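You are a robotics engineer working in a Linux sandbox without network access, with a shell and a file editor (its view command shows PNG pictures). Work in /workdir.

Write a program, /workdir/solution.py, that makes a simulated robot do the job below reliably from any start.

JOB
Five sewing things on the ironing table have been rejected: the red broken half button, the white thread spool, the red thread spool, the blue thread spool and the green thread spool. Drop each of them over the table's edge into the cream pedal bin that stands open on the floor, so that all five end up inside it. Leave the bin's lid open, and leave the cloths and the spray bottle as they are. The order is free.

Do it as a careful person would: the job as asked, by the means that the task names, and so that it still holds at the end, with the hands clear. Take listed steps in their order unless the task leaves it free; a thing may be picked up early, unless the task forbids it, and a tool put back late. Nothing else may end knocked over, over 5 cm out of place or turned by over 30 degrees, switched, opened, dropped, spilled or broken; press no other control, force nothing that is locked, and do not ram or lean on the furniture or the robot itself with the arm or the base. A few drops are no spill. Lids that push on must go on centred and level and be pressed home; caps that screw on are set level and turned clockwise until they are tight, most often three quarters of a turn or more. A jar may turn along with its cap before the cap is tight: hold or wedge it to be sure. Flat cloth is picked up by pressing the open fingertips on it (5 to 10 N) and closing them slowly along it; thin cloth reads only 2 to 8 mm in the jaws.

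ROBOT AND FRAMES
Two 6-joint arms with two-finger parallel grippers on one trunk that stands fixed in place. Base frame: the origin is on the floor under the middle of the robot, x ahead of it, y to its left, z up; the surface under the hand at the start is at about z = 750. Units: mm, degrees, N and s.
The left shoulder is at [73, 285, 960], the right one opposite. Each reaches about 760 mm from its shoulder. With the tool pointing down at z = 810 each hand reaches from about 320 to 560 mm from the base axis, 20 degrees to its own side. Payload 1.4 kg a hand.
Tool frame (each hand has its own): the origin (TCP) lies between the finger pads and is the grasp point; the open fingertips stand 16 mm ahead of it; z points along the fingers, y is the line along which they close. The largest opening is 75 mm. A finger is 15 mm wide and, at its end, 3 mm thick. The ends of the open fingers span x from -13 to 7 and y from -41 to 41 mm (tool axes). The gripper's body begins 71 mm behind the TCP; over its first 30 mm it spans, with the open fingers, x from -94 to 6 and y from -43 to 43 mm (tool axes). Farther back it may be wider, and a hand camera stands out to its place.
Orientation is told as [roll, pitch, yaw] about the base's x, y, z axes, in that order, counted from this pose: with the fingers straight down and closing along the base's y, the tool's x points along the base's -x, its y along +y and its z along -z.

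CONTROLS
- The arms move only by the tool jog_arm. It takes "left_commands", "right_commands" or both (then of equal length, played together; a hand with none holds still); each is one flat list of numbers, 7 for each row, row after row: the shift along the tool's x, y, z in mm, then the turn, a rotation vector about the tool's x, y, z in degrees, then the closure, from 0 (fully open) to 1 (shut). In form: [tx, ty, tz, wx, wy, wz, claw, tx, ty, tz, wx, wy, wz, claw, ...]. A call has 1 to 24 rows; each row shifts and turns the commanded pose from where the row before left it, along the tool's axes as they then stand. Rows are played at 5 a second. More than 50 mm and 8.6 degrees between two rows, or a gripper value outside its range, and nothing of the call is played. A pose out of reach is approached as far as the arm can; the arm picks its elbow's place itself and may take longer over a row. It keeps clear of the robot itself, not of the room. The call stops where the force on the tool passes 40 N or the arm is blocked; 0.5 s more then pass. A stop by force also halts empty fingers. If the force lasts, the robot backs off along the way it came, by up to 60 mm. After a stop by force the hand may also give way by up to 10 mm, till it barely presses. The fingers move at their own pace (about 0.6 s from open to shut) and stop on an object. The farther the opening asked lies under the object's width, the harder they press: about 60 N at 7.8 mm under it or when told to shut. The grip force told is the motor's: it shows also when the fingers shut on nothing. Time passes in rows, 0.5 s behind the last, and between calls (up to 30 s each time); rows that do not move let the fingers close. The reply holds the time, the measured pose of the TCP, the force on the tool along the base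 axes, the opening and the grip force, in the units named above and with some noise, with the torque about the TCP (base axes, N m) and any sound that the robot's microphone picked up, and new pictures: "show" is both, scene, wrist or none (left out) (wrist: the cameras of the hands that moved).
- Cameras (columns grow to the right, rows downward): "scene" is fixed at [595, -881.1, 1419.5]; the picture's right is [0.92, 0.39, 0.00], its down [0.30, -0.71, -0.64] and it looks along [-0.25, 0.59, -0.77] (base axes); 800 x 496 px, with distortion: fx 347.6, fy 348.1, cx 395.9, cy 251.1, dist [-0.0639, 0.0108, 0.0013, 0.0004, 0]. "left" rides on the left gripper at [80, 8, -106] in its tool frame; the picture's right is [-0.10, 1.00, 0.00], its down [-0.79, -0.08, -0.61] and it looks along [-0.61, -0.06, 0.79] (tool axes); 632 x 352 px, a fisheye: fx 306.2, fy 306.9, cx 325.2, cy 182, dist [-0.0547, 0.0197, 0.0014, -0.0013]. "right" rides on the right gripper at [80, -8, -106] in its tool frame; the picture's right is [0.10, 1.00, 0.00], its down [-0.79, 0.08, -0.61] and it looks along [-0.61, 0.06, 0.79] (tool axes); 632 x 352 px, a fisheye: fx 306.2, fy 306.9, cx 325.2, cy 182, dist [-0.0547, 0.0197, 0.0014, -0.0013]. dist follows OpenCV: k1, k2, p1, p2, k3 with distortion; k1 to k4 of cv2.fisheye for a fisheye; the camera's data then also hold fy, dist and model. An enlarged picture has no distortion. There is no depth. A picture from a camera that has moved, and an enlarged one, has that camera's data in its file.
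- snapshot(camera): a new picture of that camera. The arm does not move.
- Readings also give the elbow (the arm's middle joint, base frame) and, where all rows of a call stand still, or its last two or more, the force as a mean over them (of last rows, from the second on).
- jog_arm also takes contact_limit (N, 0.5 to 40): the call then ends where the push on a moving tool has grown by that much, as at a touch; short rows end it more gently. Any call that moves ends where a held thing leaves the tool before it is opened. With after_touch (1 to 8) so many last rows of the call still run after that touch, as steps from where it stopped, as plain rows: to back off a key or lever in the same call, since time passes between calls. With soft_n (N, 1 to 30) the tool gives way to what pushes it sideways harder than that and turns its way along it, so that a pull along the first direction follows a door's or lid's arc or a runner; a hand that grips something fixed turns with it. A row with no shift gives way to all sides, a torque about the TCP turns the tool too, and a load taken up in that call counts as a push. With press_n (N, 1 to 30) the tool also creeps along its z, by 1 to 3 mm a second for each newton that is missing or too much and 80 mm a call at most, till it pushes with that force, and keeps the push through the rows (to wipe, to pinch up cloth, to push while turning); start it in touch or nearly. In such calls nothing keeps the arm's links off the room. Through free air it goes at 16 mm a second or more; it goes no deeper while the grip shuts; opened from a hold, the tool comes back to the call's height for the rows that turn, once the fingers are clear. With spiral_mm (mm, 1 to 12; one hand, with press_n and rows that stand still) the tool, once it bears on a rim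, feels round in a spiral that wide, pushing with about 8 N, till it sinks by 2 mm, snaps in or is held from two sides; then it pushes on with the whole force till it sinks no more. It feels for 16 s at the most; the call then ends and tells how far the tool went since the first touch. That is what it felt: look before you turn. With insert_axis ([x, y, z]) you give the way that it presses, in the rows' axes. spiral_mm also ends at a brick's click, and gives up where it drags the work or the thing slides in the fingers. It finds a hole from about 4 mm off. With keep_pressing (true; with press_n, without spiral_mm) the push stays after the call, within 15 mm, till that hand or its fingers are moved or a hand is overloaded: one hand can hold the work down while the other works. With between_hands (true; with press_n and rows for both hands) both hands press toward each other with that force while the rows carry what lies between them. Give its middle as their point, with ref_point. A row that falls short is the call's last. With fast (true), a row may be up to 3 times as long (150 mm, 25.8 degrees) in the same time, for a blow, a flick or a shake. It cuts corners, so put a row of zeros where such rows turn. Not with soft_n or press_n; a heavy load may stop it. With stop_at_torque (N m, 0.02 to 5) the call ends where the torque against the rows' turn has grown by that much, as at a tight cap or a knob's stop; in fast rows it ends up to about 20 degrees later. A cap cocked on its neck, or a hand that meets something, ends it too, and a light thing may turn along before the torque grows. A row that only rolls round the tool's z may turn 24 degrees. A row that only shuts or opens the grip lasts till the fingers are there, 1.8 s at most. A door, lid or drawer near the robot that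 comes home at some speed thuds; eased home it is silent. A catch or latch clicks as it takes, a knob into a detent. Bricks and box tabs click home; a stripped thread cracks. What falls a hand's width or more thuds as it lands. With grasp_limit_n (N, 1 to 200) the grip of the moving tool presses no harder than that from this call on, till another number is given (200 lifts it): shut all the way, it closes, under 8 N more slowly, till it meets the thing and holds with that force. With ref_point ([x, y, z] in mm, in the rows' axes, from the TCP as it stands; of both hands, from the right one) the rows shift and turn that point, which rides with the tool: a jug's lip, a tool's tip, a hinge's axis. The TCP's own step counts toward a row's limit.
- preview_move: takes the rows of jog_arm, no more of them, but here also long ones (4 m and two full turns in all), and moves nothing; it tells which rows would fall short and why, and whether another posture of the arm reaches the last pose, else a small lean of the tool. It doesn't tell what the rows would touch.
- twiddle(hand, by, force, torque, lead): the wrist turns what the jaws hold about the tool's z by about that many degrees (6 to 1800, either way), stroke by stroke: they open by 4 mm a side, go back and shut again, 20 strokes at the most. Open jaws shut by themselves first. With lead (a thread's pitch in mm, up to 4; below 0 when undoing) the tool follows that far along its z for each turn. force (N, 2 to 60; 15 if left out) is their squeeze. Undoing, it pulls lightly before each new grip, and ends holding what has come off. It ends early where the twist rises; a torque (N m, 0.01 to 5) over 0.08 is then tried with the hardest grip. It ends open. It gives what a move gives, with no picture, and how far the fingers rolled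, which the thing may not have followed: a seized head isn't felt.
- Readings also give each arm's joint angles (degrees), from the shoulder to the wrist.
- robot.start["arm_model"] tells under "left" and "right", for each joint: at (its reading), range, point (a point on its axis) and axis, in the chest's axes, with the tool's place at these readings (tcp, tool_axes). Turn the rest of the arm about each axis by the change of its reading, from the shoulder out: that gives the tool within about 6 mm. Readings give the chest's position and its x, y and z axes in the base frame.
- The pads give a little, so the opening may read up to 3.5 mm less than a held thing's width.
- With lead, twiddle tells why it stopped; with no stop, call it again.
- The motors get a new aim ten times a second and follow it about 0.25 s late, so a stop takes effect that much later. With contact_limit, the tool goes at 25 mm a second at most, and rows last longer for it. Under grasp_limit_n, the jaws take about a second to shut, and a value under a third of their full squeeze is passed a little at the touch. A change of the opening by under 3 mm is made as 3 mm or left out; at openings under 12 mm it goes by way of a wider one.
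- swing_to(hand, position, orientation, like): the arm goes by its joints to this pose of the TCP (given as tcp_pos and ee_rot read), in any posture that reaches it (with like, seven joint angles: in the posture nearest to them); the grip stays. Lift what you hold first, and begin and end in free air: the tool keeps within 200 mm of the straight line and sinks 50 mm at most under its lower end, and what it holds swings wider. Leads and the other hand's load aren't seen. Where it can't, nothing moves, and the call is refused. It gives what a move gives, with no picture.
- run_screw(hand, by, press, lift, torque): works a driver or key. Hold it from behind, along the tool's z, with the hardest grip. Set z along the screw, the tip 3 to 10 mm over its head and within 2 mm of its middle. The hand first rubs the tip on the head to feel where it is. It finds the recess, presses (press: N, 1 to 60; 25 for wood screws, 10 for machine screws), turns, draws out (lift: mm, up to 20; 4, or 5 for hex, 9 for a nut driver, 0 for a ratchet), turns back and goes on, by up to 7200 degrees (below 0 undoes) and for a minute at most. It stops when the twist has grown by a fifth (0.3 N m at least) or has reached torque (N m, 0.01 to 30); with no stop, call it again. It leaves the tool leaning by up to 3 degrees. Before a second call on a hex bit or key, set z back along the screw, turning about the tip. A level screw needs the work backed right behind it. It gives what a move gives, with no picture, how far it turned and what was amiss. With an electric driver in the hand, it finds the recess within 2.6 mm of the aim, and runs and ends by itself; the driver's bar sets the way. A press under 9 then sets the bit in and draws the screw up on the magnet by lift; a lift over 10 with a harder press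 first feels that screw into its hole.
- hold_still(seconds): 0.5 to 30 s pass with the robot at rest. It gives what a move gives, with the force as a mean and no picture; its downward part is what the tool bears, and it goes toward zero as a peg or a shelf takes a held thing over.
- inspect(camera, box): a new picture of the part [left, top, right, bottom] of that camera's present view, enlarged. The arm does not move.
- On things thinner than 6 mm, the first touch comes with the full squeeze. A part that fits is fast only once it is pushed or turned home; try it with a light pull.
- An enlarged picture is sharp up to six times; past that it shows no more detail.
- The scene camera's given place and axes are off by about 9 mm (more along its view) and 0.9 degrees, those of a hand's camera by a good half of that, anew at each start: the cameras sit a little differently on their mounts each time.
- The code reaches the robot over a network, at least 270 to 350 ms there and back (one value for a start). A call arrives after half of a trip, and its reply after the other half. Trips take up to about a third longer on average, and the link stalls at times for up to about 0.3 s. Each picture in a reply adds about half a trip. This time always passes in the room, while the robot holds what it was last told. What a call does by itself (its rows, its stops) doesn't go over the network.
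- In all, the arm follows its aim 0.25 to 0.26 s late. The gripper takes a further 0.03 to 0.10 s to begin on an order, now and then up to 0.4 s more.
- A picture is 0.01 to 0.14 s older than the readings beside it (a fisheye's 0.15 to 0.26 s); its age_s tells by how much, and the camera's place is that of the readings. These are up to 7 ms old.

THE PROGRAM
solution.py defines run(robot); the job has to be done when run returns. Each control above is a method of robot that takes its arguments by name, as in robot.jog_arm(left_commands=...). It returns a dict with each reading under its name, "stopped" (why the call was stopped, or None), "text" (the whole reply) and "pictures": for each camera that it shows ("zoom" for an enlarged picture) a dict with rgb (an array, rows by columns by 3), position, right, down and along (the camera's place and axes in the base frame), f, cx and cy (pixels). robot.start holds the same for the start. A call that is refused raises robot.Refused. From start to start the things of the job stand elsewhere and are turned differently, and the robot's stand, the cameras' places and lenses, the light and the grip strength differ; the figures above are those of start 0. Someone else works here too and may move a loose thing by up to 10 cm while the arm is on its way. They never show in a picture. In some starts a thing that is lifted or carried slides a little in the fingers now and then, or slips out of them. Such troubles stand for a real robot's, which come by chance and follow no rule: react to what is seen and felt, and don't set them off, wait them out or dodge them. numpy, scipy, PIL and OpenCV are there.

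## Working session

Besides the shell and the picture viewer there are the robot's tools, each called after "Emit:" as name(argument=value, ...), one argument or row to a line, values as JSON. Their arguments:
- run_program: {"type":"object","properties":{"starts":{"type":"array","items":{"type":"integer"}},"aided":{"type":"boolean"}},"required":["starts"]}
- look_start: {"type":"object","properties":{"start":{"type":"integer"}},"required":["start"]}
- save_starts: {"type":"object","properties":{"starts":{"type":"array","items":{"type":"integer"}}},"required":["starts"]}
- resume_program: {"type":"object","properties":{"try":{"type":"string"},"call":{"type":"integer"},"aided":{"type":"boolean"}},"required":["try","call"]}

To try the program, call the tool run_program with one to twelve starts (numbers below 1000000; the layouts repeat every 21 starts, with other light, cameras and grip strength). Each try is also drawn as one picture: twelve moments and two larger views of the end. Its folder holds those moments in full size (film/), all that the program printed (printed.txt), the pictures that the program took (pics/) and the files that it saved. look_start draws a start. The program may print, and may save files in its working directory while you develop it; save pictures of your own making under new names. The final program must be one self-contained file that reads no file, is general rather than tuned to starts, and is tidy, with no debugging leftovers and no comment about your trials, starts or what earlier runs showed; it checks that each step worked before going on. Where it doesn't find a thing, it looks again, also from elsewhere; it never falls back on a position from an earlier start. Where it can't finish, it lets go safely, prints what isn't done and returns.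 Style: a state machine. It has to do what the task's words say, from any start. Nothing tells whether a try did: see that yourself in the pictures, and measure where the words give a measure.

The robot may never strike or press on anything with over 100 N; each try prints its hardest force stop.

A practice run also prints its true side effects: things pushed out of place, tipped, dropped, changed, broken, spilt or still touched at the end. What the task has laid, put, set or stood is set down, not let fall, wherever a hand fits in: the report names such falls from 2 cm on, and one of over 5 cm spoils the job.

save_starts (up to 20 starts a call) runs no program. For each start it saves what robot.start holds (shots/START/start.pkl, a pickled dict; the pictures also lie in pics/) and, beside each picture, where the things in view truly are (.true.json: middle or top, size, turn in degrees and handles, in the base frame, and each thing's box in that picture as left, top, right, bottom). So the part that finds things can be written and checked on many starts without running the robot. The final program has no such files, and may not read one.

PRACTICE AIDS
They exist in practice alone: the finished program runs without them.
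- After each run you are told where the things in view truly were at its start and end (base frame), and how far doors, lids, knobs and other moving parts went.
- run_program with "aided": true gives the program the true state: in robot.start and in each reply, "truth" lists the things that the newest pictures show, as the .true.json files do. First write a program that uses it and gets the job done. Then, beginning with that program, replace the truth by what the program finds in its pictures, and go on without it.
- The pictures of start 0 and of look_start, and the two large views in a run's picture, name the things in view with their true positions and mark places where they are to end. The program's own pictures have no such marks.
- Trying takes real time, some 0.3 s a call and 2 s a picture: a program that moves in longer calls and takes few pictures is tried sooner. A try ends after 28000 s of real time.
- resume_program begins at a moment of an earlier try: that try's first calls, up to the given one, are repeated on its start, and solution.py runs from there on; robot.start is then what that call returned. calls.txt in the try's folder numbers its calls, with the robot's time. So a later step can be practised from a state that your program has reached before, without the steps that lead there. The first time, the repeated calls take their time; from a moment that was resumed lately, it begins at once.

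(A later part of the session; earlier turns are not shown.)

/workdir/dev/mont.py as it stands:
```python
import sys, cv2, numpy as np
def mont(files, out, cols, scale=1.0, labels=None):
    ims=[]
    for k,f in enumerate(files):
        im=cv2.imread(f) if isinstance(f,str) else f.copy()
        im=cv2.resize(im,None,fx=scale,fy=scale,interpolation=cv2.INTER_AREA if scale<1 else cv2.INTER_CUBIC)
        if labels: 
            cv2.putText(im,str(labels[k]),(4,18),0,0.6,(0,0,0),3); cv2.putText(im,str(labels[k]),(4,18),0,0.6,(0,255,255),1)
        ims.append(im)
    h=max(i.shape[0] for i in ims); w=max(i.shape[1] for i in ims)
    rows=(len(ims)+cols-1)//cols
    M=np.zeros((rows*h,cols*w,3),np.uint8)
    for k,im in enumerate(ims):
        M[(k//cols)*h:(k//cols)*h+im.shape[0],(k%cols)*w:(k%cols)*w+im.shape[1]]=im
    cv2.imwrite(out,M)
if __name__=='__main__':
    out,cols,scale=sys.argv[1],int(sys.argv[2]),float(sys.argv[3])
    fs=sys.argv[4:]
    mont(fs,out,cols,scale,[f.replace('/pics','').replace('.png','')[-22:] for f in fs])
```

View /workdir/view/a.png

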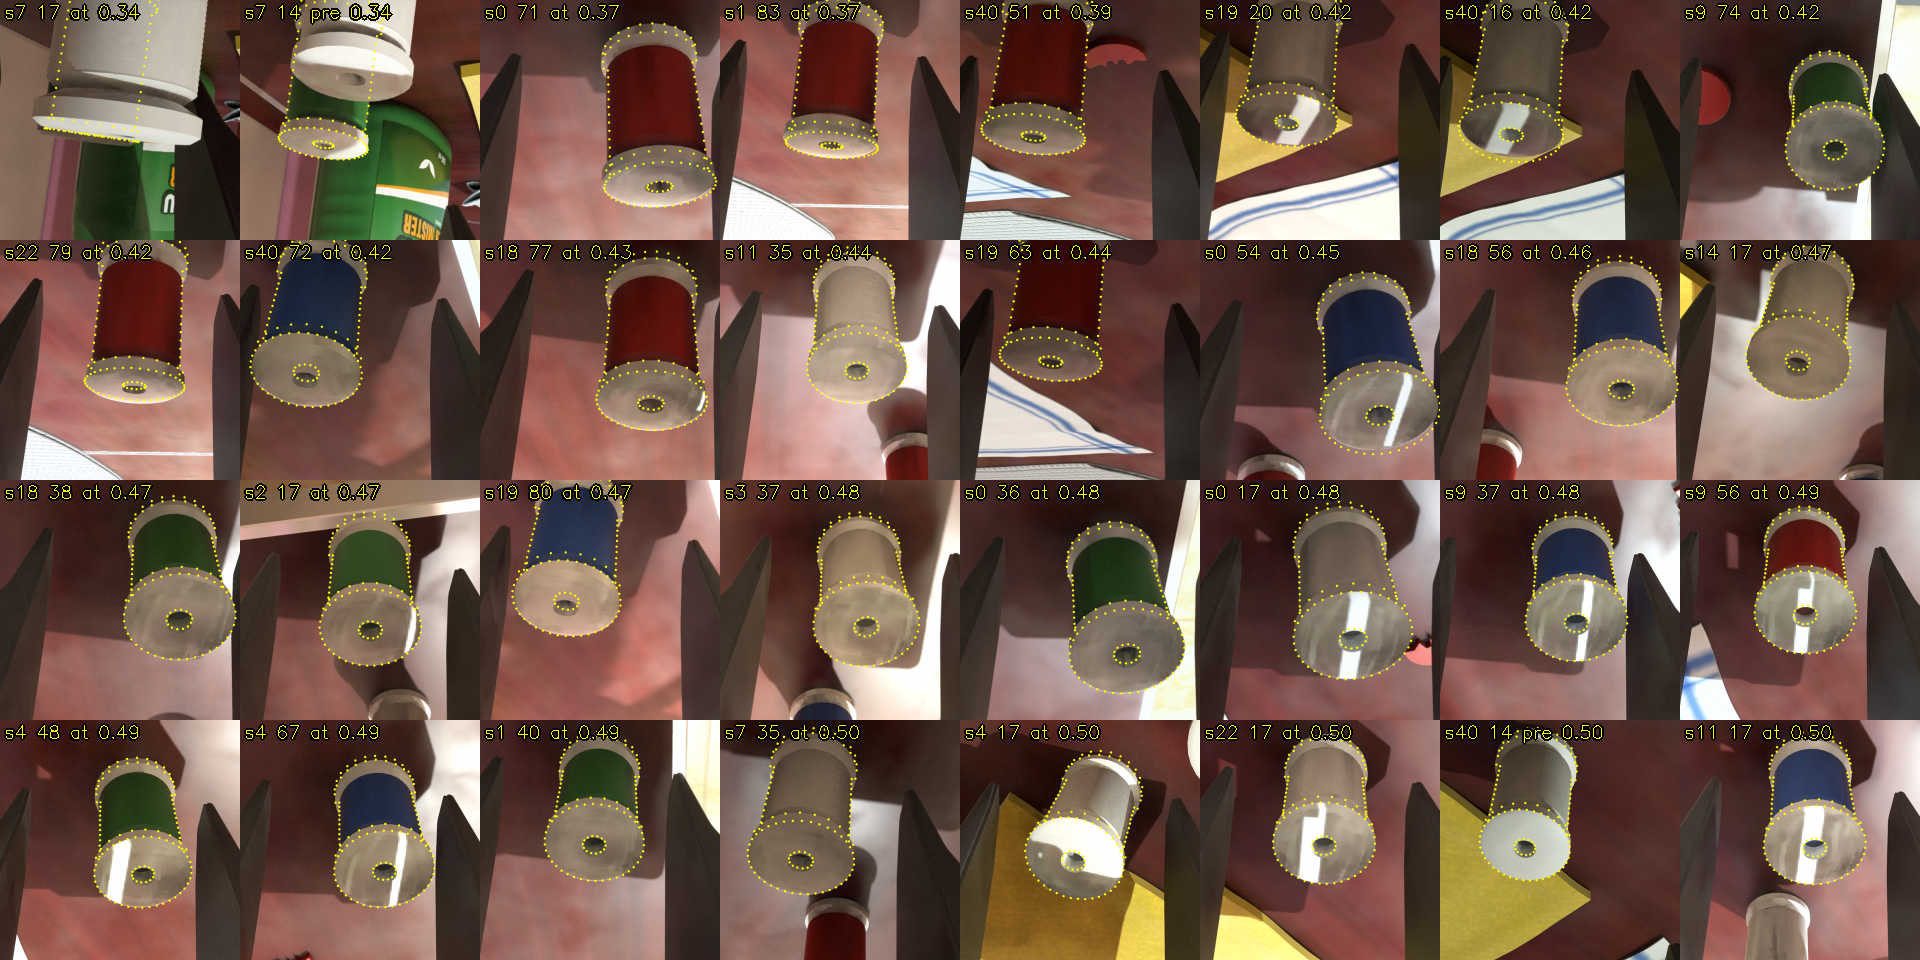

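```bash
cd /workdir; ls; ls src dev runs; cat src/10_head.py src/20_plan.py
```

```text
dev
pics
runs
shots
solution.py
src
start0
view
dev:
Z.pkl
e1.py
e2.py
e3.py
e4.py
e5.py
e6.py
e7.py
e8.py
e9.py
explib.py
geo.py
lg.py
mont.py
mounts.pkl
p1.py
rec.py
spoolfits.pkl
summ.py
t1.py
t2.py
x1.py
x2.py
x3.py

runs:
003_start0
004_start10
005_start0
005_start19
005_start2
006_start1
006_start14
006_start40
006_start9
007_start11
007_start14
007_start18
007_start22
007_start3
007_start4
007_start5
007_start7

src:
10_head.py
20_plan.py
30_view.py
32_shapes.py
40_hand.py
"""Drop four thread spools and a broken half button from the ironing table into the pedal bin.

The right hand does the job, guided by its own camera. Lengths are in mm and angles in degrees,
in the base frame. A pose is [x, y, z, roll, pitch, yaw], as the robot reads it.
"""
import math
from dataclasses import dataclass
from functools import cached_property

import cv2
import numpy as np
from scipy.spatial.transform import Rotation

TABLE_Z = 750.0
SPOOL_RADIUS, SPOOL_HEIGHT = 14.0, 43.0
THREAD_RADIUS, HOLE_RADIUS, FLANGE_THICKNESS = 12.6, 3.2, 3.0
BUTTON_RADIUS, BUTTON_HEIGHT = 11.0, 3.0
BOTTLE_HEIGHT = 225.0
BIN_RADIUS, BIN_HEIGHT = 125.0, 345.0

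FULL_OPENING = 75.0
TIP_AHEAD = 15.0
UP = np.array([0.0, 0.0, 1.0])
FINGERS_DOWN = np.diag([-1.0, 1.0, -1.0])

# A finger in the tool frame, with y counted outward from its pad.
FINGER_INNER_EDGE = np.array([[6, 0, 15], [-5, 0, 15.3], [-14, 0.3, 5.5], [-25, 1, -8]])
FINGER_OUTER_EDGE = np.array([[6, 3, 15], [6, 7.5, -11.5], [6, 14, -28.4]])
FINGER_CORNERS = np.vstack([FINGER_INNER_EDGE, FINGER_OUTER_EDGE,
                            [[6, 28, -45], [6, 28, -71], [6, 0, -71], [-90, 0, -71], [-90, 0, -45]]])


def heading(degrees):
    """The level unit vector(s) at this angle from the base's x axis."""
    angle = np.radians(degrees)
    return np.stack([np.cos(angle), np.sin(angle), np.zeros_like(angle)], axis=-1)


def bearing(vector):
    return np.degrees(np.arctan2(vector[..., 1], vector[..., 0]))


def wrap(degrees, period=360.0):
    return (degrees + period / 2) % period - period / 2


def level_distance(a, b):
    return np.hypot(a[..., 0] - b[..., 0], a[..., 1] - b[..., 1])


def grid(*values):
    """Every combination of the given values, one to a row."""
    return np.stack(np.meshgrid(*values, indexing="ij"), -1).reshape(-1, len(values)).astype(float)


def tool_axes(poses):
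    """The tool's axes, as the columns of a matrix, for each pose."""
    turns = Rotation.from_euler("xyz", poses[..., 3:].reshape(-1, 3), degrees=True)
    return turns.as_matrix().reshape(*poses.shape[:-1], 3, 3) @ FINGERS_DOWN


def shifted(poses, shift):
    moved = np.array(poses, float)
    moved[..., :3] += shift
    return moved


def backed_off(poses, distance):
    return shifted(poses, -distance * tool_axes(poses)[..., 2])


def breed(cost, starts, spread, rounds=20, brood=80):
    """Look for the cheapest values: keep the best, and vary them less and less.

    `cost` takes a batch of trials and the present share of `spread`.
    """
    random = np.random.default_rng(0)
    best = starts[np.argsort(cost(starts, 1.0))[:12]]
    for share in np.geomspace(1.0, 0.05, rounds):
        first, second, third = best[random.integers(len(best), size=(3, brood))]
        noise = random.normal(size=first.shape) * (random.random(first.shape) < 0.6)
        trials = np.concatenate([best, first + (second - third) / 2 + share * noise * spread])
        costs = cost(trials, share)
        best = trials[np.argsort(costs)[:8]]
    return best[0], costs.min()


# ---------------------------------------------------------------- reach and clearance

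SHOULDER = np.array([60.0, -300.0, 960.0])
SHOULDER_OFFSET, UPPER_ARM, FOREARM, WRIST_LINK, ELBOW_OFFSET = 20.0, 264.0, 252.3, 74.0, 13.8
WRIST_IN_TOOL = np.array([-44.0, 0.0, -166.3])
PLATFORM_MIDDLE, PLATFORM_HALF = np.array([40.0, 0.0, 830.0]), np.array([120.0, 440.0, 30.0])
LEFT_PARK = np.array([240.0, 470.0, 990.0, 0.0, 0.0, 40.0])

# Balls (x, y, z, radius) that cover the hand, in the tool frame; a finger's y counts from its pad.
FINGER_BALLS = np.array([[0, 1, 8, 7], [-5, 3, -6, 11], [-22, 3, -8, 8], [-8, 8, -26, 14],
                         [-38, 6, -25, 11], [-8, 14, -50, 16], [-35, 14, -48, 16],
                         [-60, 14, -48, 15], [-83, 14, -50, 14]], float)
BODY_BALLS = np.array([[x, y, -77, 20] for x in (-11, -44, -77) for y in (-27, 27)]
                      + [[-44, 0, z, 32] for z in (-105, -140, -175)]
                      + [[20, -4, -119, 10], [50, -6, -117, 10], [87, -8, -114, 20]], float)


def solve_arm(poses):
    """Degrees to the nearest joint limit (below 0: out of reach), and balls covering the arm."""
    axes = tool_axes(poses)
    along = axes[..., 2]
    wrist = poses[..., :3] + axes @ WRIST_IN_TOOL
    swing = bearing(wrist - SHOULDER)
    out, side = heading(swing), heading(swing + 90)
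    pitch = np.arctan2((along * out).sum(-1), along[..., 2]) % (2 * np.pi)
    link = np.sin(pitch)[..., None] * out + np.cos(pitch)[..., None] * UP
    front = np.cross(link, side)
    knuckle = wrist - WRIST_LINK * link
    root = SHOULDER + SHOULDER_OFFSET * out
    span = np.linalg.norm(knuckle - root, axis=-1)
    bend = np.arccos(np.clip((span ** 2 - UPPER_ARM ** 2 - FOREARM ** 2)
                             / (2 * UPPER_ARM * FOREARM), -1, 1))
    lift = (np.arctan2(((knuckle - root) * out).sum(-1), (knuckle - root)[..., 2])
            - np.arctan2(FOREARM * np.sin(bend), UPPER_ARM + FOREARM * np.cos(bend)))
    nod = np.degrees(pitch - lift - bend) - ELBOW_OFFSET
    roll = np.degrees(np.arctan2((axes[..., 1] * front).sum(-1), -(axes[..., 0] * front).sum(-1)))
    room = np.min([(UPPER_ARM + FOREARM - 4 - span) / 2, 155 - np.degrees(bend),
                   86 - np.abs(nod), 114 - np.abs(roll), 95 - np.abs(swing)], axis=0)
    elbow = root + UPPER_ARM * (np.sin(lift)[..., None] * out + np.cos(lift)[..., None] * UP)
    centres = np.stack([wrist + 65 * front, knuckle, 0.7 * knuckle + 0.3 * elbow,
                        0.4 * knuckle + 0.6 * elbow], axis=-2)
    return room, centres, np.array([42.0, 48.0, 48.0, 48.0])


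@dataclass
class Post:
    """An upright cylinder, drawn out by `stretch` to both sides, to be given `keep` mm of room."""
    place: np.ndarray
    radius: float
    low: float
    high: float
    keep: float
    stretch: float = 0.0
    turn: float = 0.0

    def distance(self, points):
        dx, dy = points[..., 0] - float(self.place[0]), points[..., 1] - float(self.place[1])
        cos, sin = heading(self.turn)[:2].tolist()
        lengthwise = np.maximum(np.abs(dx * cos + dy * sin) - self.stretch, 0)
        aside = np.hypot(lengthwise, dy * cos - dx * sin) - self.radius
        above = np.maximum(points[..., 2] - self.high, self.low - points[..., 2])
        return (np.hypot(np.maximum(aside, 0), np.maximum(above, 0))
                + np.minimum(np.maximum(aside, above), 0))


ROBOT_POSTS = [Post(SHOULDER, 42, 860, 1230, 25), Post(np.array([-25.0, 0.0]), 25, 860, 1600, 25),
               Post(LEFT_PARK[:3] + 40 * heading(LEFT_PARK[5]), 130, 980, 1400, 30)]


class Space:
    """Where the hand may go, among the given posts, at one opening and with or without a load."""

    LEAST_GAP = 6.0

    def __init__(self, posts, opening=FULL_OPENING, load=None, floor=TABLE_Z + 18):
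        fingers = FINGER_BALLS + [0, opening / 2, 0, 0]
        self.balls = np.vstack([fingers, fingers * [1, -1, 1, 1], BODY_BALLS]
                               + ([] if load is None else [load]))
        self.posts = ROBOT_POSTS + posts
        self.floor = floor
        self.loaded = load is not None

    def judge(self, poses):
        """For each pose: by how much it breaks a limit (0 if it doesn't), and how cramped it is."""
        room, arm_centres, arm_radii = solve_arm(poses)
        hand = poses[..., None, :3] + self.balls[:, :3] @ np.swapaxes(tool_axes(poses), -1, -2)
        centres = np.concatenate([hand, arm_centres], axis=-2).astype(np.float32)
        radii = np.r_[self.balls[:, 3], arm_radii].astype(np.float32)
        outside = np.maximum(np.abs(hand - PLATFORM_MIDDLE) - PLATFORM_HALF, 0)
        gaps = [((np.linalg.norm(outside, axis=-1) - self.balls[:, 3]).min(-1), 22)]
        gaps += [((post.distance(centres) - radii).min(-1), post.keep) for post in self.posts]
        sunk = self.floor - (centres[..., 2] - radii).min(-1)
        fault = np.maximum(-room, 0) + np.maximum(sunk, 0)
        cramp = np.maximum(1 - room / 8, 0) ** 2 / 4
        for gap, keep in gaps:
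            fault = fault + np.maximum(self.LEAST_GAP - gap, 0)
            cramp = cramp + np.maximum(1 - gap / keep, 0) ** 2
        return fault, cramp

    def choose(self, stages, dislike):
        """Of alternatives, each a row of poses, the index of the best feasible one, or None."""
        fault, cramp = self.judge(stages)
        cost = np.where(fault.max(-1) > 0, np.inf, dislike + 10 * cramp.max(-1) + 3 * cramp.mean(-1))
        return int(cost.argmin()) if np.isfinite(cost.min()) else None

    def route(self, start, goal):
        """Waypoints from start to goal: short, clear, and low with a load. None if there are none."""
        ends = np.array([start, goal])
        end_fault, end_cramp = self.judge(ends)
        allowed = end_fault[0] + 0.5
        fault, cramp = self.judge(np.linspace(start, goal, 60))
        if fault.max() <= allowed and cramp.max() <= end_cramp.max() + 0.02:
            return ends
        random = np.random.default_rng(0)
        found = []
        for side in (0, 1, -1, 2):
            first = np.linspace(start, goal, 5)
            first[1:-1, :3] += 90 * side * heading(bearing(first[1:-1, :3] - SHOULDER))
            path = self._improve(first, random)
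            if self.judge(self._along(path, 30))[0].max() <= allowed:
                found.append(path)
        return min(found, key=lambda path: self._cost(path[None], 30)[0], default=None)

    def _improve(self, path, random):
        """Breed the path's inner waypoints: keep the cheapest, vary them less and less."""
        best = path[None]
        for spread in np.geomspace(0.8, 0.08, 28):
            paths = best[random.integers(len(best), size=70)]
            noise = random.normal(size=(70, 3, 6)) + random.normal(size=(70, 1, 6))
            noise *= random.random((70, 1, 6)) < 0.5
            paths[:, 1:-1] += spread * noise * [45, 45, 35, 9, 9, 25]
            paths = np.concatenate([best, paths])
            best = paths[np.argsort(self._cost(paths, 8))[:5]]
        return best[0]

    @staticmethod
    def _along(paths, count):
        share = (np.arange(count)[:, None] + 0.5) / count
        return paths[..., :-1, None, :] * (1 - share) + paths[..., 1:, None, :] * share

    def _cost(self, paths, count):
        poses = self._along(paths, count)
        fault, cramp = self.judge(poses)
        rate = 1 + 40 * cramp + 10 * fault
        if self.loaded:
            rate += np.maximum(poses[..., 2] - paths[:, [0, -1], 2].max(), 0) / 40
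        steps = np.linalg.norm(np.diff(paths, axis=1) * [1, 1, 1, 2.5, 2.5, 1], axis=-1)
        return (steps * rate.mean(-1)).sum(-1) + 1500 * cramp.max((1, 2)) + 100 * fault.max((1, 2))


def bottle_posts(place, turn):
    """The spray bottle's body, shoulders, neck and head; its nozzle points along `turn`."""
    head = place + 8 * heading(turn)
    return [Post(place, 26, TABLE_Z, TABLE_Z + 90, 42, 18, turn),
            Post(place, 22, TABLE_Z + 90, TABLE_Z + 122, 42, 11, turn),
            Post(place, 18, TABLE_Z + 122, TABLE_Z + 185, 42),
            Post(head, 14, TABLE_Z + 165, TABLE_Z + BOTTLE_HEIGHT, 42, 37, turn)]


def poses_at(point, rolls, pitches, yaws=None):
    """Poses at one point; unless they are given, the yaws fan out round the arm's own direction."""
    if yaws is None:
        yaws = bearing(point - SHOULDER) + np.arange(-110, 111, 10)
    return grid(*point[:, None], rolls, pitches, yaws)
```

```bash
cd /workdir; cat src/30_view.py src/32_shapes.py src/40_hand.py
```

```text
# ---------------------------------------------------------------- pictures

class View:
    """A picture of the hand camera, whole or enlarged. Pixels are complex: column + 1j * row."""

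    EDGE_FLOOR = 0.03

    def __init__(self, picture, pose, opening, mount=(0.0, 0.0, 0.0)):
        self.picture, self.pose, self.opening = picture, pose, opening
        self.rgb = picture["rgb"].astype(np.float32)
        self.axes = np.array([picture["right"], picture["down"], picture["along"]], float).T
        self.place = picture["position"] + tool_axes(pose) @ mount
        self.focal = picture["f"], picture.get("fy", picture["f"])
        self.middle = complex(picture["cx"], picture["cy"])
        self.fisheye = np.r_[picture["dist"][::-1], 1] if picture.get("model") == "fisheye" else None
        self._edges = {}

    def project(self, points):
        x, y, z = np.moveaxis(((points - self.place) @ self.axes).astype(np.float32), -1, 0)
        if self.fisheye is None:
            scale = 1 / np.maximum(z, 1)
        else:
            aside = np.hypot(x, y) + 1e-6
            angle = np.arctan2(aside, z)
            scale = np.minimum(angle, 1.5)
            scale = scale * np.polyval(self.fisheye.astype(np.float32), scale ** 2) / aside
        return self.middle + scale * (self.focal[0] * x + 1j * self.focal[1] * y)

    def sample(self, image, pixels):
        """The image's values at the pixels; 0 outside of it."""
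        flat = np.asarray(pixels, np.complex64).ravel()
        rows = np.resize(flat, (len(flat) // 1000 + 1, 1000))
        values = cv2.remap(image, rows.real, rows.imag, cv2.INTER_LINEAR)
        return values.reshape(-1, *image.shape[2:])[:len(flat)].reshape(pixels.shape + image.shape[2:])

    def from_tool(self, points):
        return self.pose[:3] + points @ tool_axes(self.pose).T

    @cached_property
    def open_part(self):
        """1 where the room is seen, 0 on the gripper and outside of the lens's circle."""
        height, width = self.rgb.shape[:2]
        mask = np.ones((height, width), np.float32)
        if self.fisheye is not None:
            pixels = np.arange(width) + 1j * np.arange(height)[:, None]
            mask *= np.abs(pixels - self.middle) < 1.03 * self.focal[0]
        for side in (1, -1):
            corners = (FINGER_CORNERS + [0, self.opening / 2, 0]) * [1, side, 1]
            pixels = self.project(self.from_tool(corners))
            hull = cv2.convexHull(np.c_[pixels.real, pixels.imag].round().astype(np.int32))
            cv2.fillConvexPoly(mask, hull, 0)
        return cv2.erode(mask, np.ones((5, 5)))

    @cached_property
    def all_edges(self):
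        """Each edge's direction, as a unit vector of twice its angle, whatever its contrast."""
        smooth = np.log(cv2.GaussianBlur(self.rgb, (0, 0), 1.0) + 15)
        along = (cv2.Sobel(smooth, -1, 0, 1) - 1j * cv2.Sobel(smooth, -1, 1, 0)) / 8
        strongest = cv2.dilate((np.abs(along) ** 2).sum(-1), np.ones((5, 5)))
        field = (along ** 2).sum(-1) / (strongest + self.EDGE_FLOOR ** 2)
        return np.dstack([field.real, field.imag])

    def agreement(self, outline, blur, on_gripper=False):
        """How well the picture's edges run along an outline: about 1 if they all do, 0 by chance."""
        if (blur, on_gripper) not in self._edges:
            field = self.all_edges if on_gripper else self.all_edges * self.open_part[..., None]
            self._edges[blur, on_gripper] = cv2.GaussianBlur(field, (0, 0), blur) * math.hypot(1, blur)
        points, directions, weights = outline
        pixels = self.project(points)
        steps = (self.project(points + directions) - pixels) ** 2
        field = self.sample(self._edges[blur, on_gripper], pixels)
        along = (field[..., 0] * steps.real + field[..., 1] * steps.imag) / (np.abs(steps) + 1e-6)
        return (along * weights).sum(-1) / np.sum(np.broadcast_to(weights, along.shape), -1)


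# ---------------------------------------------------------------- outlines of the things
# An outline is (points, directions, weights); leading axes run over the trials of a fit.

def unit(vectors):
    return vectors / (np.linalg.norm(vectors, axis=-1, keepdims=True) + 1e-9)


def joined(*outlines):
    parts = [np.broadcast_arrays(points, directions, np.asarray(weights, float)[..., None])
             for points, directions, weights in outlines]
    points, directions, weights = (np.concatenate(part, axis=-2) for part in zip(*parts))
    return points, directions, weights[..., 0]


def arc(centre, first, second, radius, count, span=360):
    """Part of a circle in the plane of two unit vectors, with its middle toward the first."""
    cos, sin, _ = heading(span * ((np.arange(count) + 0.5) / count - 0.5)).T[..., None]
    first, second = first[..., None, :], second[..., None, :]
    return centre[..., None, :] + radius * (cos * first + sin * second), cos * second - sin * first, 1


def line(start, end, count):
    step = (end - start)[..., None, :]
    return start[..., None, :] + step * (np.arange(count)[:, None] + 0.5) / count, unit(step), 1


def finger_outline(opening):
    edges = [(edge + [0, opening / 2, 0]) * [1, side, 1]
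             for edge in (FINGER_INNER_EDGE, FINGER_OUTER_EDGE) for side in (1, -1)]
    edges += [np.array([inner[0], outer[0]]) for inner, outer in zip(edges[:2], edges[2:])]
    return joined(*[line(a, b, int(np.linalg.norm(b - a) / 2) + 3)
                    for edge in edges for a, b in zip(edge, edge[1:])])


def spool_outline(middle, axis, eye):
    """The flanges, the hole and the thread's sides, as far as they are seen from `eye`."""
    axis = axis * np.where(((eye - middle) * axis).sum(-1, keepdims=True) < 0, -1, 1)
    aside = unit(np.cross(axis, eye - middle))
    facing = np.cross(aside, axis)
    near, far = middle + axis * SPOOL_HEIGHT / 2, middle - axis * SPOOL_HEIGHT / 2
    rim = FLANGE_THICKNESS * axis
    points, directions, _ = joined(
        arc(near - rim, facing, aside, SPOOL_RADIUS, 10, 150),
        arc(far + rim, facing, aside, SPOOL_RADIUS, 14, 200),
        arc(far, facing, aside, SPOOL_RADIUS, 12, 170),
        *[line(near - rim + side * aside, far + rim + side * aside, 14)
          for side in (THREAD_RADIUS, -THREAD_RADIUS)])
    rays = points - eye
    reach = ((near - eye) * axis).sum(-1)[..., None] / ((rays * axis[..., None, :]).sum(-1) - 1e-6)
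    off_face = np.linalg.norm(eye + rays * reach[..., None] - near[..., None, :], axis=-1)
    return joined((points, directions, np.clip(off_face - SPOOL_RADIUS, 0, 1)),
                  arc(near, facing, aside, SPOOL_RADIUS, 40), arc(near, facing, aside, HOLE_RADIUS, 14))


# ---------------------------------------------------------------- moving a hand

class Blocked(Exception):
    """A move was stopped before its end."""


class Hand:
    """One arm. `aim` is the pose it was last told, `pose` the one it reads."""

    PACE, SLOW_PACE, ROW_TURN, ROWS_A_CALL = 36.0, 14.0, 7.0, 24

    def __init__(self, robot, side):
        self.robot, self.side = robot, side
        self.opening = FULL_OPENING
        self.aim = np.zeros(6)
        self._read(robot.start)
        self.aim = self.pose

    def _read(self, reply):
        self.pose = np.r_[reply[self.side + "_tcp_pos"], reply[self.side + "_ee_rot"]]
        self.pose[5] = self.aim[5] + wrap(self.pose[5] - self.aim[5])
        self.width = reply[self.side + "_grip_width"]
        self.reply = reply

    def play(self, poses, **options):
        """Play a row to each pose. True if all of them were played."""
        chain = np.vstack([self.aim, poses])
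        axes = tool_axes(chain)
        before = np.swapaxes(axes[:-1], 1, 2)
        rows = np.c_[np.einsum("nij,nj->ni", before, np.diff(chain[:, :3], axis=0)),
                     Rotation.from_matrix(before @ axes[1:]).as_rotvec(degrees=True),
                     np.full(len(poses), 1 - self.opening / FULL_OPENING)]
        reply = self.robot.jog_arm(**{self.side + "_commands": rows.ravel().tolist()}, **options)
        self.aim = chain[-1]
        self._read(reply)
        whole = not reply["stopped"] and not any("out of reach" in key for key in reply)
        if not whole:
            self.aim = self.pose
        return whole

    def follow(self, path, pace=PACE):
        """Go along the waypoints, easing in and out; `pace` is in mm a row."""
        corners = np.vstack([self.aim, path])
        steps = np.diff(corners, axis=0)
        lengths = np.maximum(np.linalg.norm(steps[:, :3], axis=1) / pace,
                             np.linalg.norm(steps[:, 3:], axis=1) / self.ROW_TURN)
        marks = np.r_[0, np.cumsum(lengths + 1e-6)]
        calls = int(np.ceil(marks[-1] / (self.ROWS_A_CALL - 3)))
        share = marks[-1] / calls
        count = int(np.ceil(share)) + 2
        speeds = np.minimum(np.minimum(np.arange(1, count + 1), np.arange(count, 0, -1)), 3)
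        for call in range(calls):
            at = share * (call + np.cumsum(speeds) / speeds.sum())
            if not self.play(np.array([np.interp(at, marks, column) for column in corners.T]).T):
                raise Blocked(self.reply["stopped"] or "out of reach")

    def settle(self, goal, within=1.5):
        """Go to a pose nearby, and push the aim on until the soft joints have got there."""
        self.follow([self.aim + goal - self.pose], self.SLOW_PACE)
        for _ in range(4):
            miss = goal - self.pose
            if np.linalg.norm(miss[:3]) < within:
                break
            self.play([self.aim + np.r_[0.8 * miss[:3], 0.5 * miss[3:]]])

    def set_opening(self, opening, **options):
        self.opening = opening
        self.play([self.aim], **options)

    def look(self):
        return View(self.robot.snapshot(camera=self.side)["pictures"][self.side])
```

```bash
cd /workdir; cat dev/lg.py dev/t1.py dev/t2.py dev/rec.py dev/x3.py
```

```text
import pickle,sys,cv2,numpy as np,glob,os,time,json
sys.path.insert(0,'/workdir/dev')
from mont import mont
np.set_printoptions(precision=1,suppress=True,linewidth=200)
SRC=''.join(open(f).read() for f in sorted(glob.glob('/workdir/src/*.py')))
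exec(SRC)
def load(run): return pickle.load(open(f'/workdir/runs/{run}/log.pkl','rb'))
def pics(run,tags=None,mount=(0,0,0)):
    out=[]; pose=None
    for i,(tag,k,r) in enumerate(load(run)):
        if 'right_tcp_pos' in r: pose=np.r_[r['right_tcp_pos'],r['right_ee_rot']]; w=r['right_grip_width']; q=r['right_joint angles']
        for c,p in (r.get('pictures') or {}).items():
            if c in('right','zoom') and (tags is None or tag in tags or f'{tag}:{c}' in tags):
                v=View(p,pose,w,np.array(mount,float)); v.name=f'{run[4:].replace("start","s")} {i} {tag}'; v.truth=r.get('truth'); v.q=q; v.tag=tag; v.cam=c; out.append(v)
    return out
def bgr(v): return cv2.cvtColor(v.picture['rgb'],cv2.COLOR_RGB2BGR)
def draw(v,pts,im=None,col=(0,255,255),w=None,r=1):
    im=bgr(v) if im is None else im
    px=v.project(pts).ravel(); w=np.ones(len(px)) if w is None else np.broadcast_to(w,pts.shape[:-1]).ravel()
    for p,k in zip(px,w):
        if k>0 and abs(p)<5000: cv2.circle(im,(int(round(p.real)),int(round(p.imag))),r,col,-1)
    return im
def show(P,out,cols,scale,ims=None): mont(ims or [bgr(v) for v in P],'/workdir/view/'+out,cols,scale,[v.name for v in P])
RUNS=[os.path.basename(os.path.dirname(f)) for f in sorted(glob.glob('/workdir/runs/00[5-7]*/log.pkl')) if os.path.getsize(f)>1e7]
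from lg import *
def blur_for(share,most): return float(2**np.round(np.log2(max(share*most,1))))
def calib(views):
    def cost(t,share):
        s=0
        for v in views:
            p,d,w=finger_outline(v.opening); A=tool_axes(v.pose)
            s=s+v.agreement((v.from_tool(p-t[:,None]),d@A.T,w),blur_for(share,3),True)
        return -s/len(views)
    a=np.arange(-12,12.1,2)
    return breed(cost,grid(a,a,a),[2,2,2])
M={}; ims=[]; P=[]
for run in RUNS:
    V=pics(run,['start','survey']); t=time.time()
    m,c=calib(V); M[run]=m
    print(run,m,round(c,2),round(time.time()-t,1),[calib([v])[0].round(1).tolist() for v in V[1:4]])
    v=pics(run,['at'],m)[0]; P.append(v)
    im=draw(v,v.from_tool(finger_outline(v.opening)[0]),r=2); ims.append(im)
pickle.dump(M,open('/workdir/dev/mounts.pkl','wb'))
show(P,'a.png',5,0.55,ims)
from lg import *
M=pickle.load(open('/workdir/dev/mounts.pkl','rb'))
def blur_for(share,most): return float(2**np.round(np.log2(max(share*most,1))))
def fit_spool(v,middle,axis,reach):
    end=middle+axis*SPOOL_HEIGHT/2
    ray=unit(end-v.place); aside=unit(np.cross(ray,v.axes[:,1])); basis=np.array([aside,np.cross(ray,aside),ray])
    lean=unit(np.cross(axis,aside)); leans=np.array([lean,np.cross(axis,lean)])
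    def shape(t):
        a=unit(axis+np.radians(t[...,3:])@leans)
        return end+t[...,:3]@basis-a*SPOOL_HEIGHT/2,a
    def cost(t,share):
        return -v.agreement(spool_outline(*shape(t),v.place),blur_for(share,6))+0.002*(t[:,3:]**2).sum(1)/9
    s=np.arange(-reach,reach+.1,1.5)
    t,c=breed(cost,grid(s,s,[-8,8],[0],[0]),[1,1,6,3,3],rounds=26)
    return *shape(t),-c,t
ims=[];P=[];R=[]
for run in RUNS:
    V=pics(run,['pre:zoom','at'],M[run]); log=load(run)
    for v in V:
        i=int(v.name.split()[1])
        S=[np.array(t['centre']) for t in v.truth if 'spool' in t['name']]
        g=v.pose[:3]+tool_axes(v.pose)[:,2]*(75 if v.tag=='pre' else 0)
        if not S: continue
        s=min(S,key=lambda q:level_distance(q,g))+[0,0,.5]
        t0=time.time(); m,a,sc,t=fit_spool(v,s,UP,24 if v.tag=='pre' else 14)
        print(v.name,'err',m-s,'tilt',np.degrees(a[:2]),'score %.2f'%sc,'t %.1f'%(time.time()-t0),'pose',v.pose[3:].round())
        o=spool_outline(m,a,v.place); ims.append(draw(v,o[0],w=o[2],r=3)); P.append(v); v.name+=' %.2f'%sc
        R.append((run,v.tag,v.pose,v.q,m,a,s,sc))
pickle.dump(R,open('/workdir/dev/spoolfits.pkl','wb'))
o=np.argsort([r[-1] for r in R])[:32]
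show([P[k] for k in o],'a.png',8,0.38,[ims[k] for k in o])
import pickle, time
np.set_printoptions(precision=1, suppress=True, linewidth=190)
class Rec:
    """wraps the robot and logs every reply"""
    def __init__(s, robot):
        s.r=robot; s.start=robot.start; s.Refused=robot.Refused; s.log=[('start',{},robot.start)]; s.tag=''; s.truth=robot.start.get('truth'); s.verbose=True
    def __getattr__(s, name):
        f=getattr(s.r,name)
        def g(**k):
            r=f(**k); s.log.append((s.tag,dict(k,call=name),r))
            if r.get('truth'): s.truth=r['truth']
            if s.verbose and 'right_tcp_pos' in r:
                extra={a:b for a,b in r.items() if not a.startswith(('left','right_','chest','right joints')) and a not in('text','time','truth','pictures','stopped')}
                print(f'   #{len(s.log)-1} {s.tag} t={r["time"]}',np.r_[r['right_tcp_pos'],r['right_ee_rot']],'F',r['right_force'],'w',r['right_grip_width'],r['right_grip_force'],r['stopped'] or '',extra or '')
            return r
        return g
    def save(s): pickle.dump(s.log,open('log.pkl','wb'))
def pj(p,X):
    P=(np.atleast_2d(X)-np.array(p['position']))@np.array([p['right'],p['down'],p['along']]).T
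    r=np.hypot(P[:,0],P[:,1]); th=np.arctan2(r,P[:,2]); d=p['dist']
    td=th*(1+d[0]*th**2+d[1]*th**4)
    return np.c_[p['f']*P[:,0]/r*td+p['cx'],p['fy']*P[:,1]/r*td+p['cy']]
def zoom_at(robot,hand,point,half):
    p=dict(robot.start['pictures']['right']); A=tool_axes(hand.pose); A0=tool_axes(np.r_[robot.start['right_tcp_pos'],robot.start['right_ee_rot']])
    X=np.array(robot.start['right_tcp_pos'])+A0@(A.T@(point-hand.pose[:3]))
    u,v=pj(p,X)[0]; u=np.clip(u,half,632-half); v=np.clip(v,half,352-half)
    return robot.inspect(camera='right',box=[int(u-half),int(v-half),int(u+half),int(v+half)])
def lookout(swing,yaw,radius=210,z=1015):
    return np.r_[(SHOULDER+radius*heading(swing))[:2],z,0,0,yaw]
def run(robot):
    robot=Rec(robot)
    try: job(robot)
    finally: robot.save()
def job(robot):
    L,H=Hand(robot,'left'),Hand(robot,'right')
    robot.tag='park'
    L.follow([np.r_[285,max(L.pose[1],150),L.pose[2],0,0,0],np.r_[290,max(L.pose[1],300),990,0,0,20],LEFT_PARK])
    H.follow([np.r_[H.pose[:2],max(H.pose[2],1005),H.pose[3:]]])
    things={}
    def note():
        for t in robot.truth: things[(t['name'],tuple(t['centre']))]=t
    note()
    robot.tag='survey'
    for sw,yaw in((-45,-55),(-20,15),(15,15),(45,50)):
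        H.follow([lookout(sw,yaw)]); robot.snapshot(camera='right'); note()
    robot.snapshot(camera='scene')
    T=list(things.values())
    S=[np.array(t['centre']) for t in T if 'spool' in t['name']]
    b=[t for t in T if t['name']=='water spray bottle'][0]; B=np.array(b['centre'])+6*heading(b['yaw'])
    bn=np.array([t for t in T if t['name']=='pedal bin'][0]['centre']); bp=bottle_posts(B,b['yaw']+180)
    bt=[t for t in T if 'button' in t['name']][0]
    sp=Space(bp,28,[0,0,15,15])
    c=poses_at(np.r_[bn[:2],810],[0],np.arange(-30,21,5.)); k=sp.choose(c[:,None],np.abs(c[:,4]-15)/20+np.abs(c[:,5]-bearing(bn-SHOULDER))/200); drop=c[k]
    print('drop',drop); LOW=bn[1]<-640 and bn[0]<231; HEIGHTS=[480,560,640,720,600]
    S.sort(key=lambda s:level_distance(s,bn))
    def deliver(posts,g,w,load):
        robot.tag='lift'; H.follow([shifted(g,32*UP)],H.SLOW_PACE); zoom_at(robot,H,H.pose[:3],60)
        robot.tag='carry'; r=Space(posts,w,load).route(H.aim,drop); print('route',r); H.follow(r[1:])
        robot.tag='overbin'; robot.snapshot(camera='right')
        if LOW:
            robot.tag='lower'; z=HEIGHTS.pop(0); print('HEIGHT',z); H.follow([np.r_[bn[:2],z,0,-10 if z<600 else 0,drop[5]]]); robot.snapshot(camera='right')
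        robot.tag='release'; H.set_opening(75); robot.hold_still(seconds=1.0)
        if LOW: H.follow([drop])
        robot.tag='after'; robot.snapshot(camera='right'); print([(t['name'],t['centre']) for t in robot.truth if 'spool' in t['name'] or 'button' in t['name']])
        zoom_at(robot,H,np.r_[bn[:2],100],60)
    for j,s in enumerate(S):
        posts=bp+[Post(o,14,750,793,25) for o in S[j+1:]]
        sp=Space(posts,56,floor=753)
        c=poses_at(np.r_[s[:2],779],np.arange(-21,22,7),np.arange(-50,31,5.))
        st=np.stack([backed_off(c,h) for h in(0,25,50,75)]+[shifted(c,30*UP)],1)
        k=sp.choose(st,(c[:,4]/30)**2+(c[:,3]/12)**2+np.abs(c[:,5]-bearing(s-SHOULDER))/200)
        g=c[k]; print('spool',s,'grasp',g)
        robot.tag='approach'; H.opening=56
        r=Space(posts+[Post(s,14,750,793,25)],56).route(H.aim,backed_off(g,75)); print('route',r); H.follow(r[1:])
        robot.tag='pre'; robot.snapshot(camera='right')
        now=min((np.array(t['centre']) for t in robot.truth if 'spool' in t['name']),key=lambda q:level_distance(q,s))
        if level_distance(now,s)>3:
            print('MOVED',s,now); g[:2]=now[:2]; s=now; H.follow([backed_off(g,75)])
        zoom_at(robot,H,np.r_[s[:2],785],55)
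        robot.tag='down'; H.settle(g)
        robot.tag='at'; zoom_at(robot,H,np.r_[s[:2],785],75)
        robot.tag='shut'; H.set_opening(0,grasp_limit_n=30); H.play([H.aim]*2)
        deliver(posts,g,28,[0,0,15,15])
    s=np.array(bt['centre']); sp=Space(bp,36,floor=735)
    c=poses_at(np.r_[s[:2],750],[0],np.arange(-45,21,2.5),bearing(s-SHOULDER)+np.arange(-110,111,5))
    c=shifted(c,-tool_axes(c)@[0,0,15]); c=shifted(c,-tool_axes(c)[:,:,0]*np.clip(-c[:,4:5]/4,-4,4))
    st=np.stack([shifted(c,h*UP) for h in(0,25,50,75)],1)
    k=sp.choose(st,(c[:,4]/15)**2+np.abs(c[:,5]-bearing(s-SHOULDER))/200+(wrap(c[:,5]-bt['yaw'],180)/25)**2); g=c[k]
    print('button',s,bt['yaw'],'grasp',g)
    robot.tag='approach'; H.opening=40
    r=Space(bp,40).route(H.aim,shifted(g,70*UP)); H.follow(r[1:])
    robot.tag='bpre'; robot.snapshot(camera='right'); zoom_at(robot,H,s,55)
    robot.tag='down'; H.settle(shifted(g,15*UP))
    robot.tag='bnear'; zoom_at(robot,H,s,60)
    robot.tag='touch'
    for _ in range(9): H.play([shifted(H.aim,-3*UP)]*3)
    robot.tag='bat'; zoom_at(robot,H,s,60)
    robot.tag='shut'; H.set_opening(0,grasp_limit_n=20); H.play([H.aim]*2)
    robot.tag='bshut'; zoom_at(robot,H,s,60)
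    deliver(bp,g,14,None)
```

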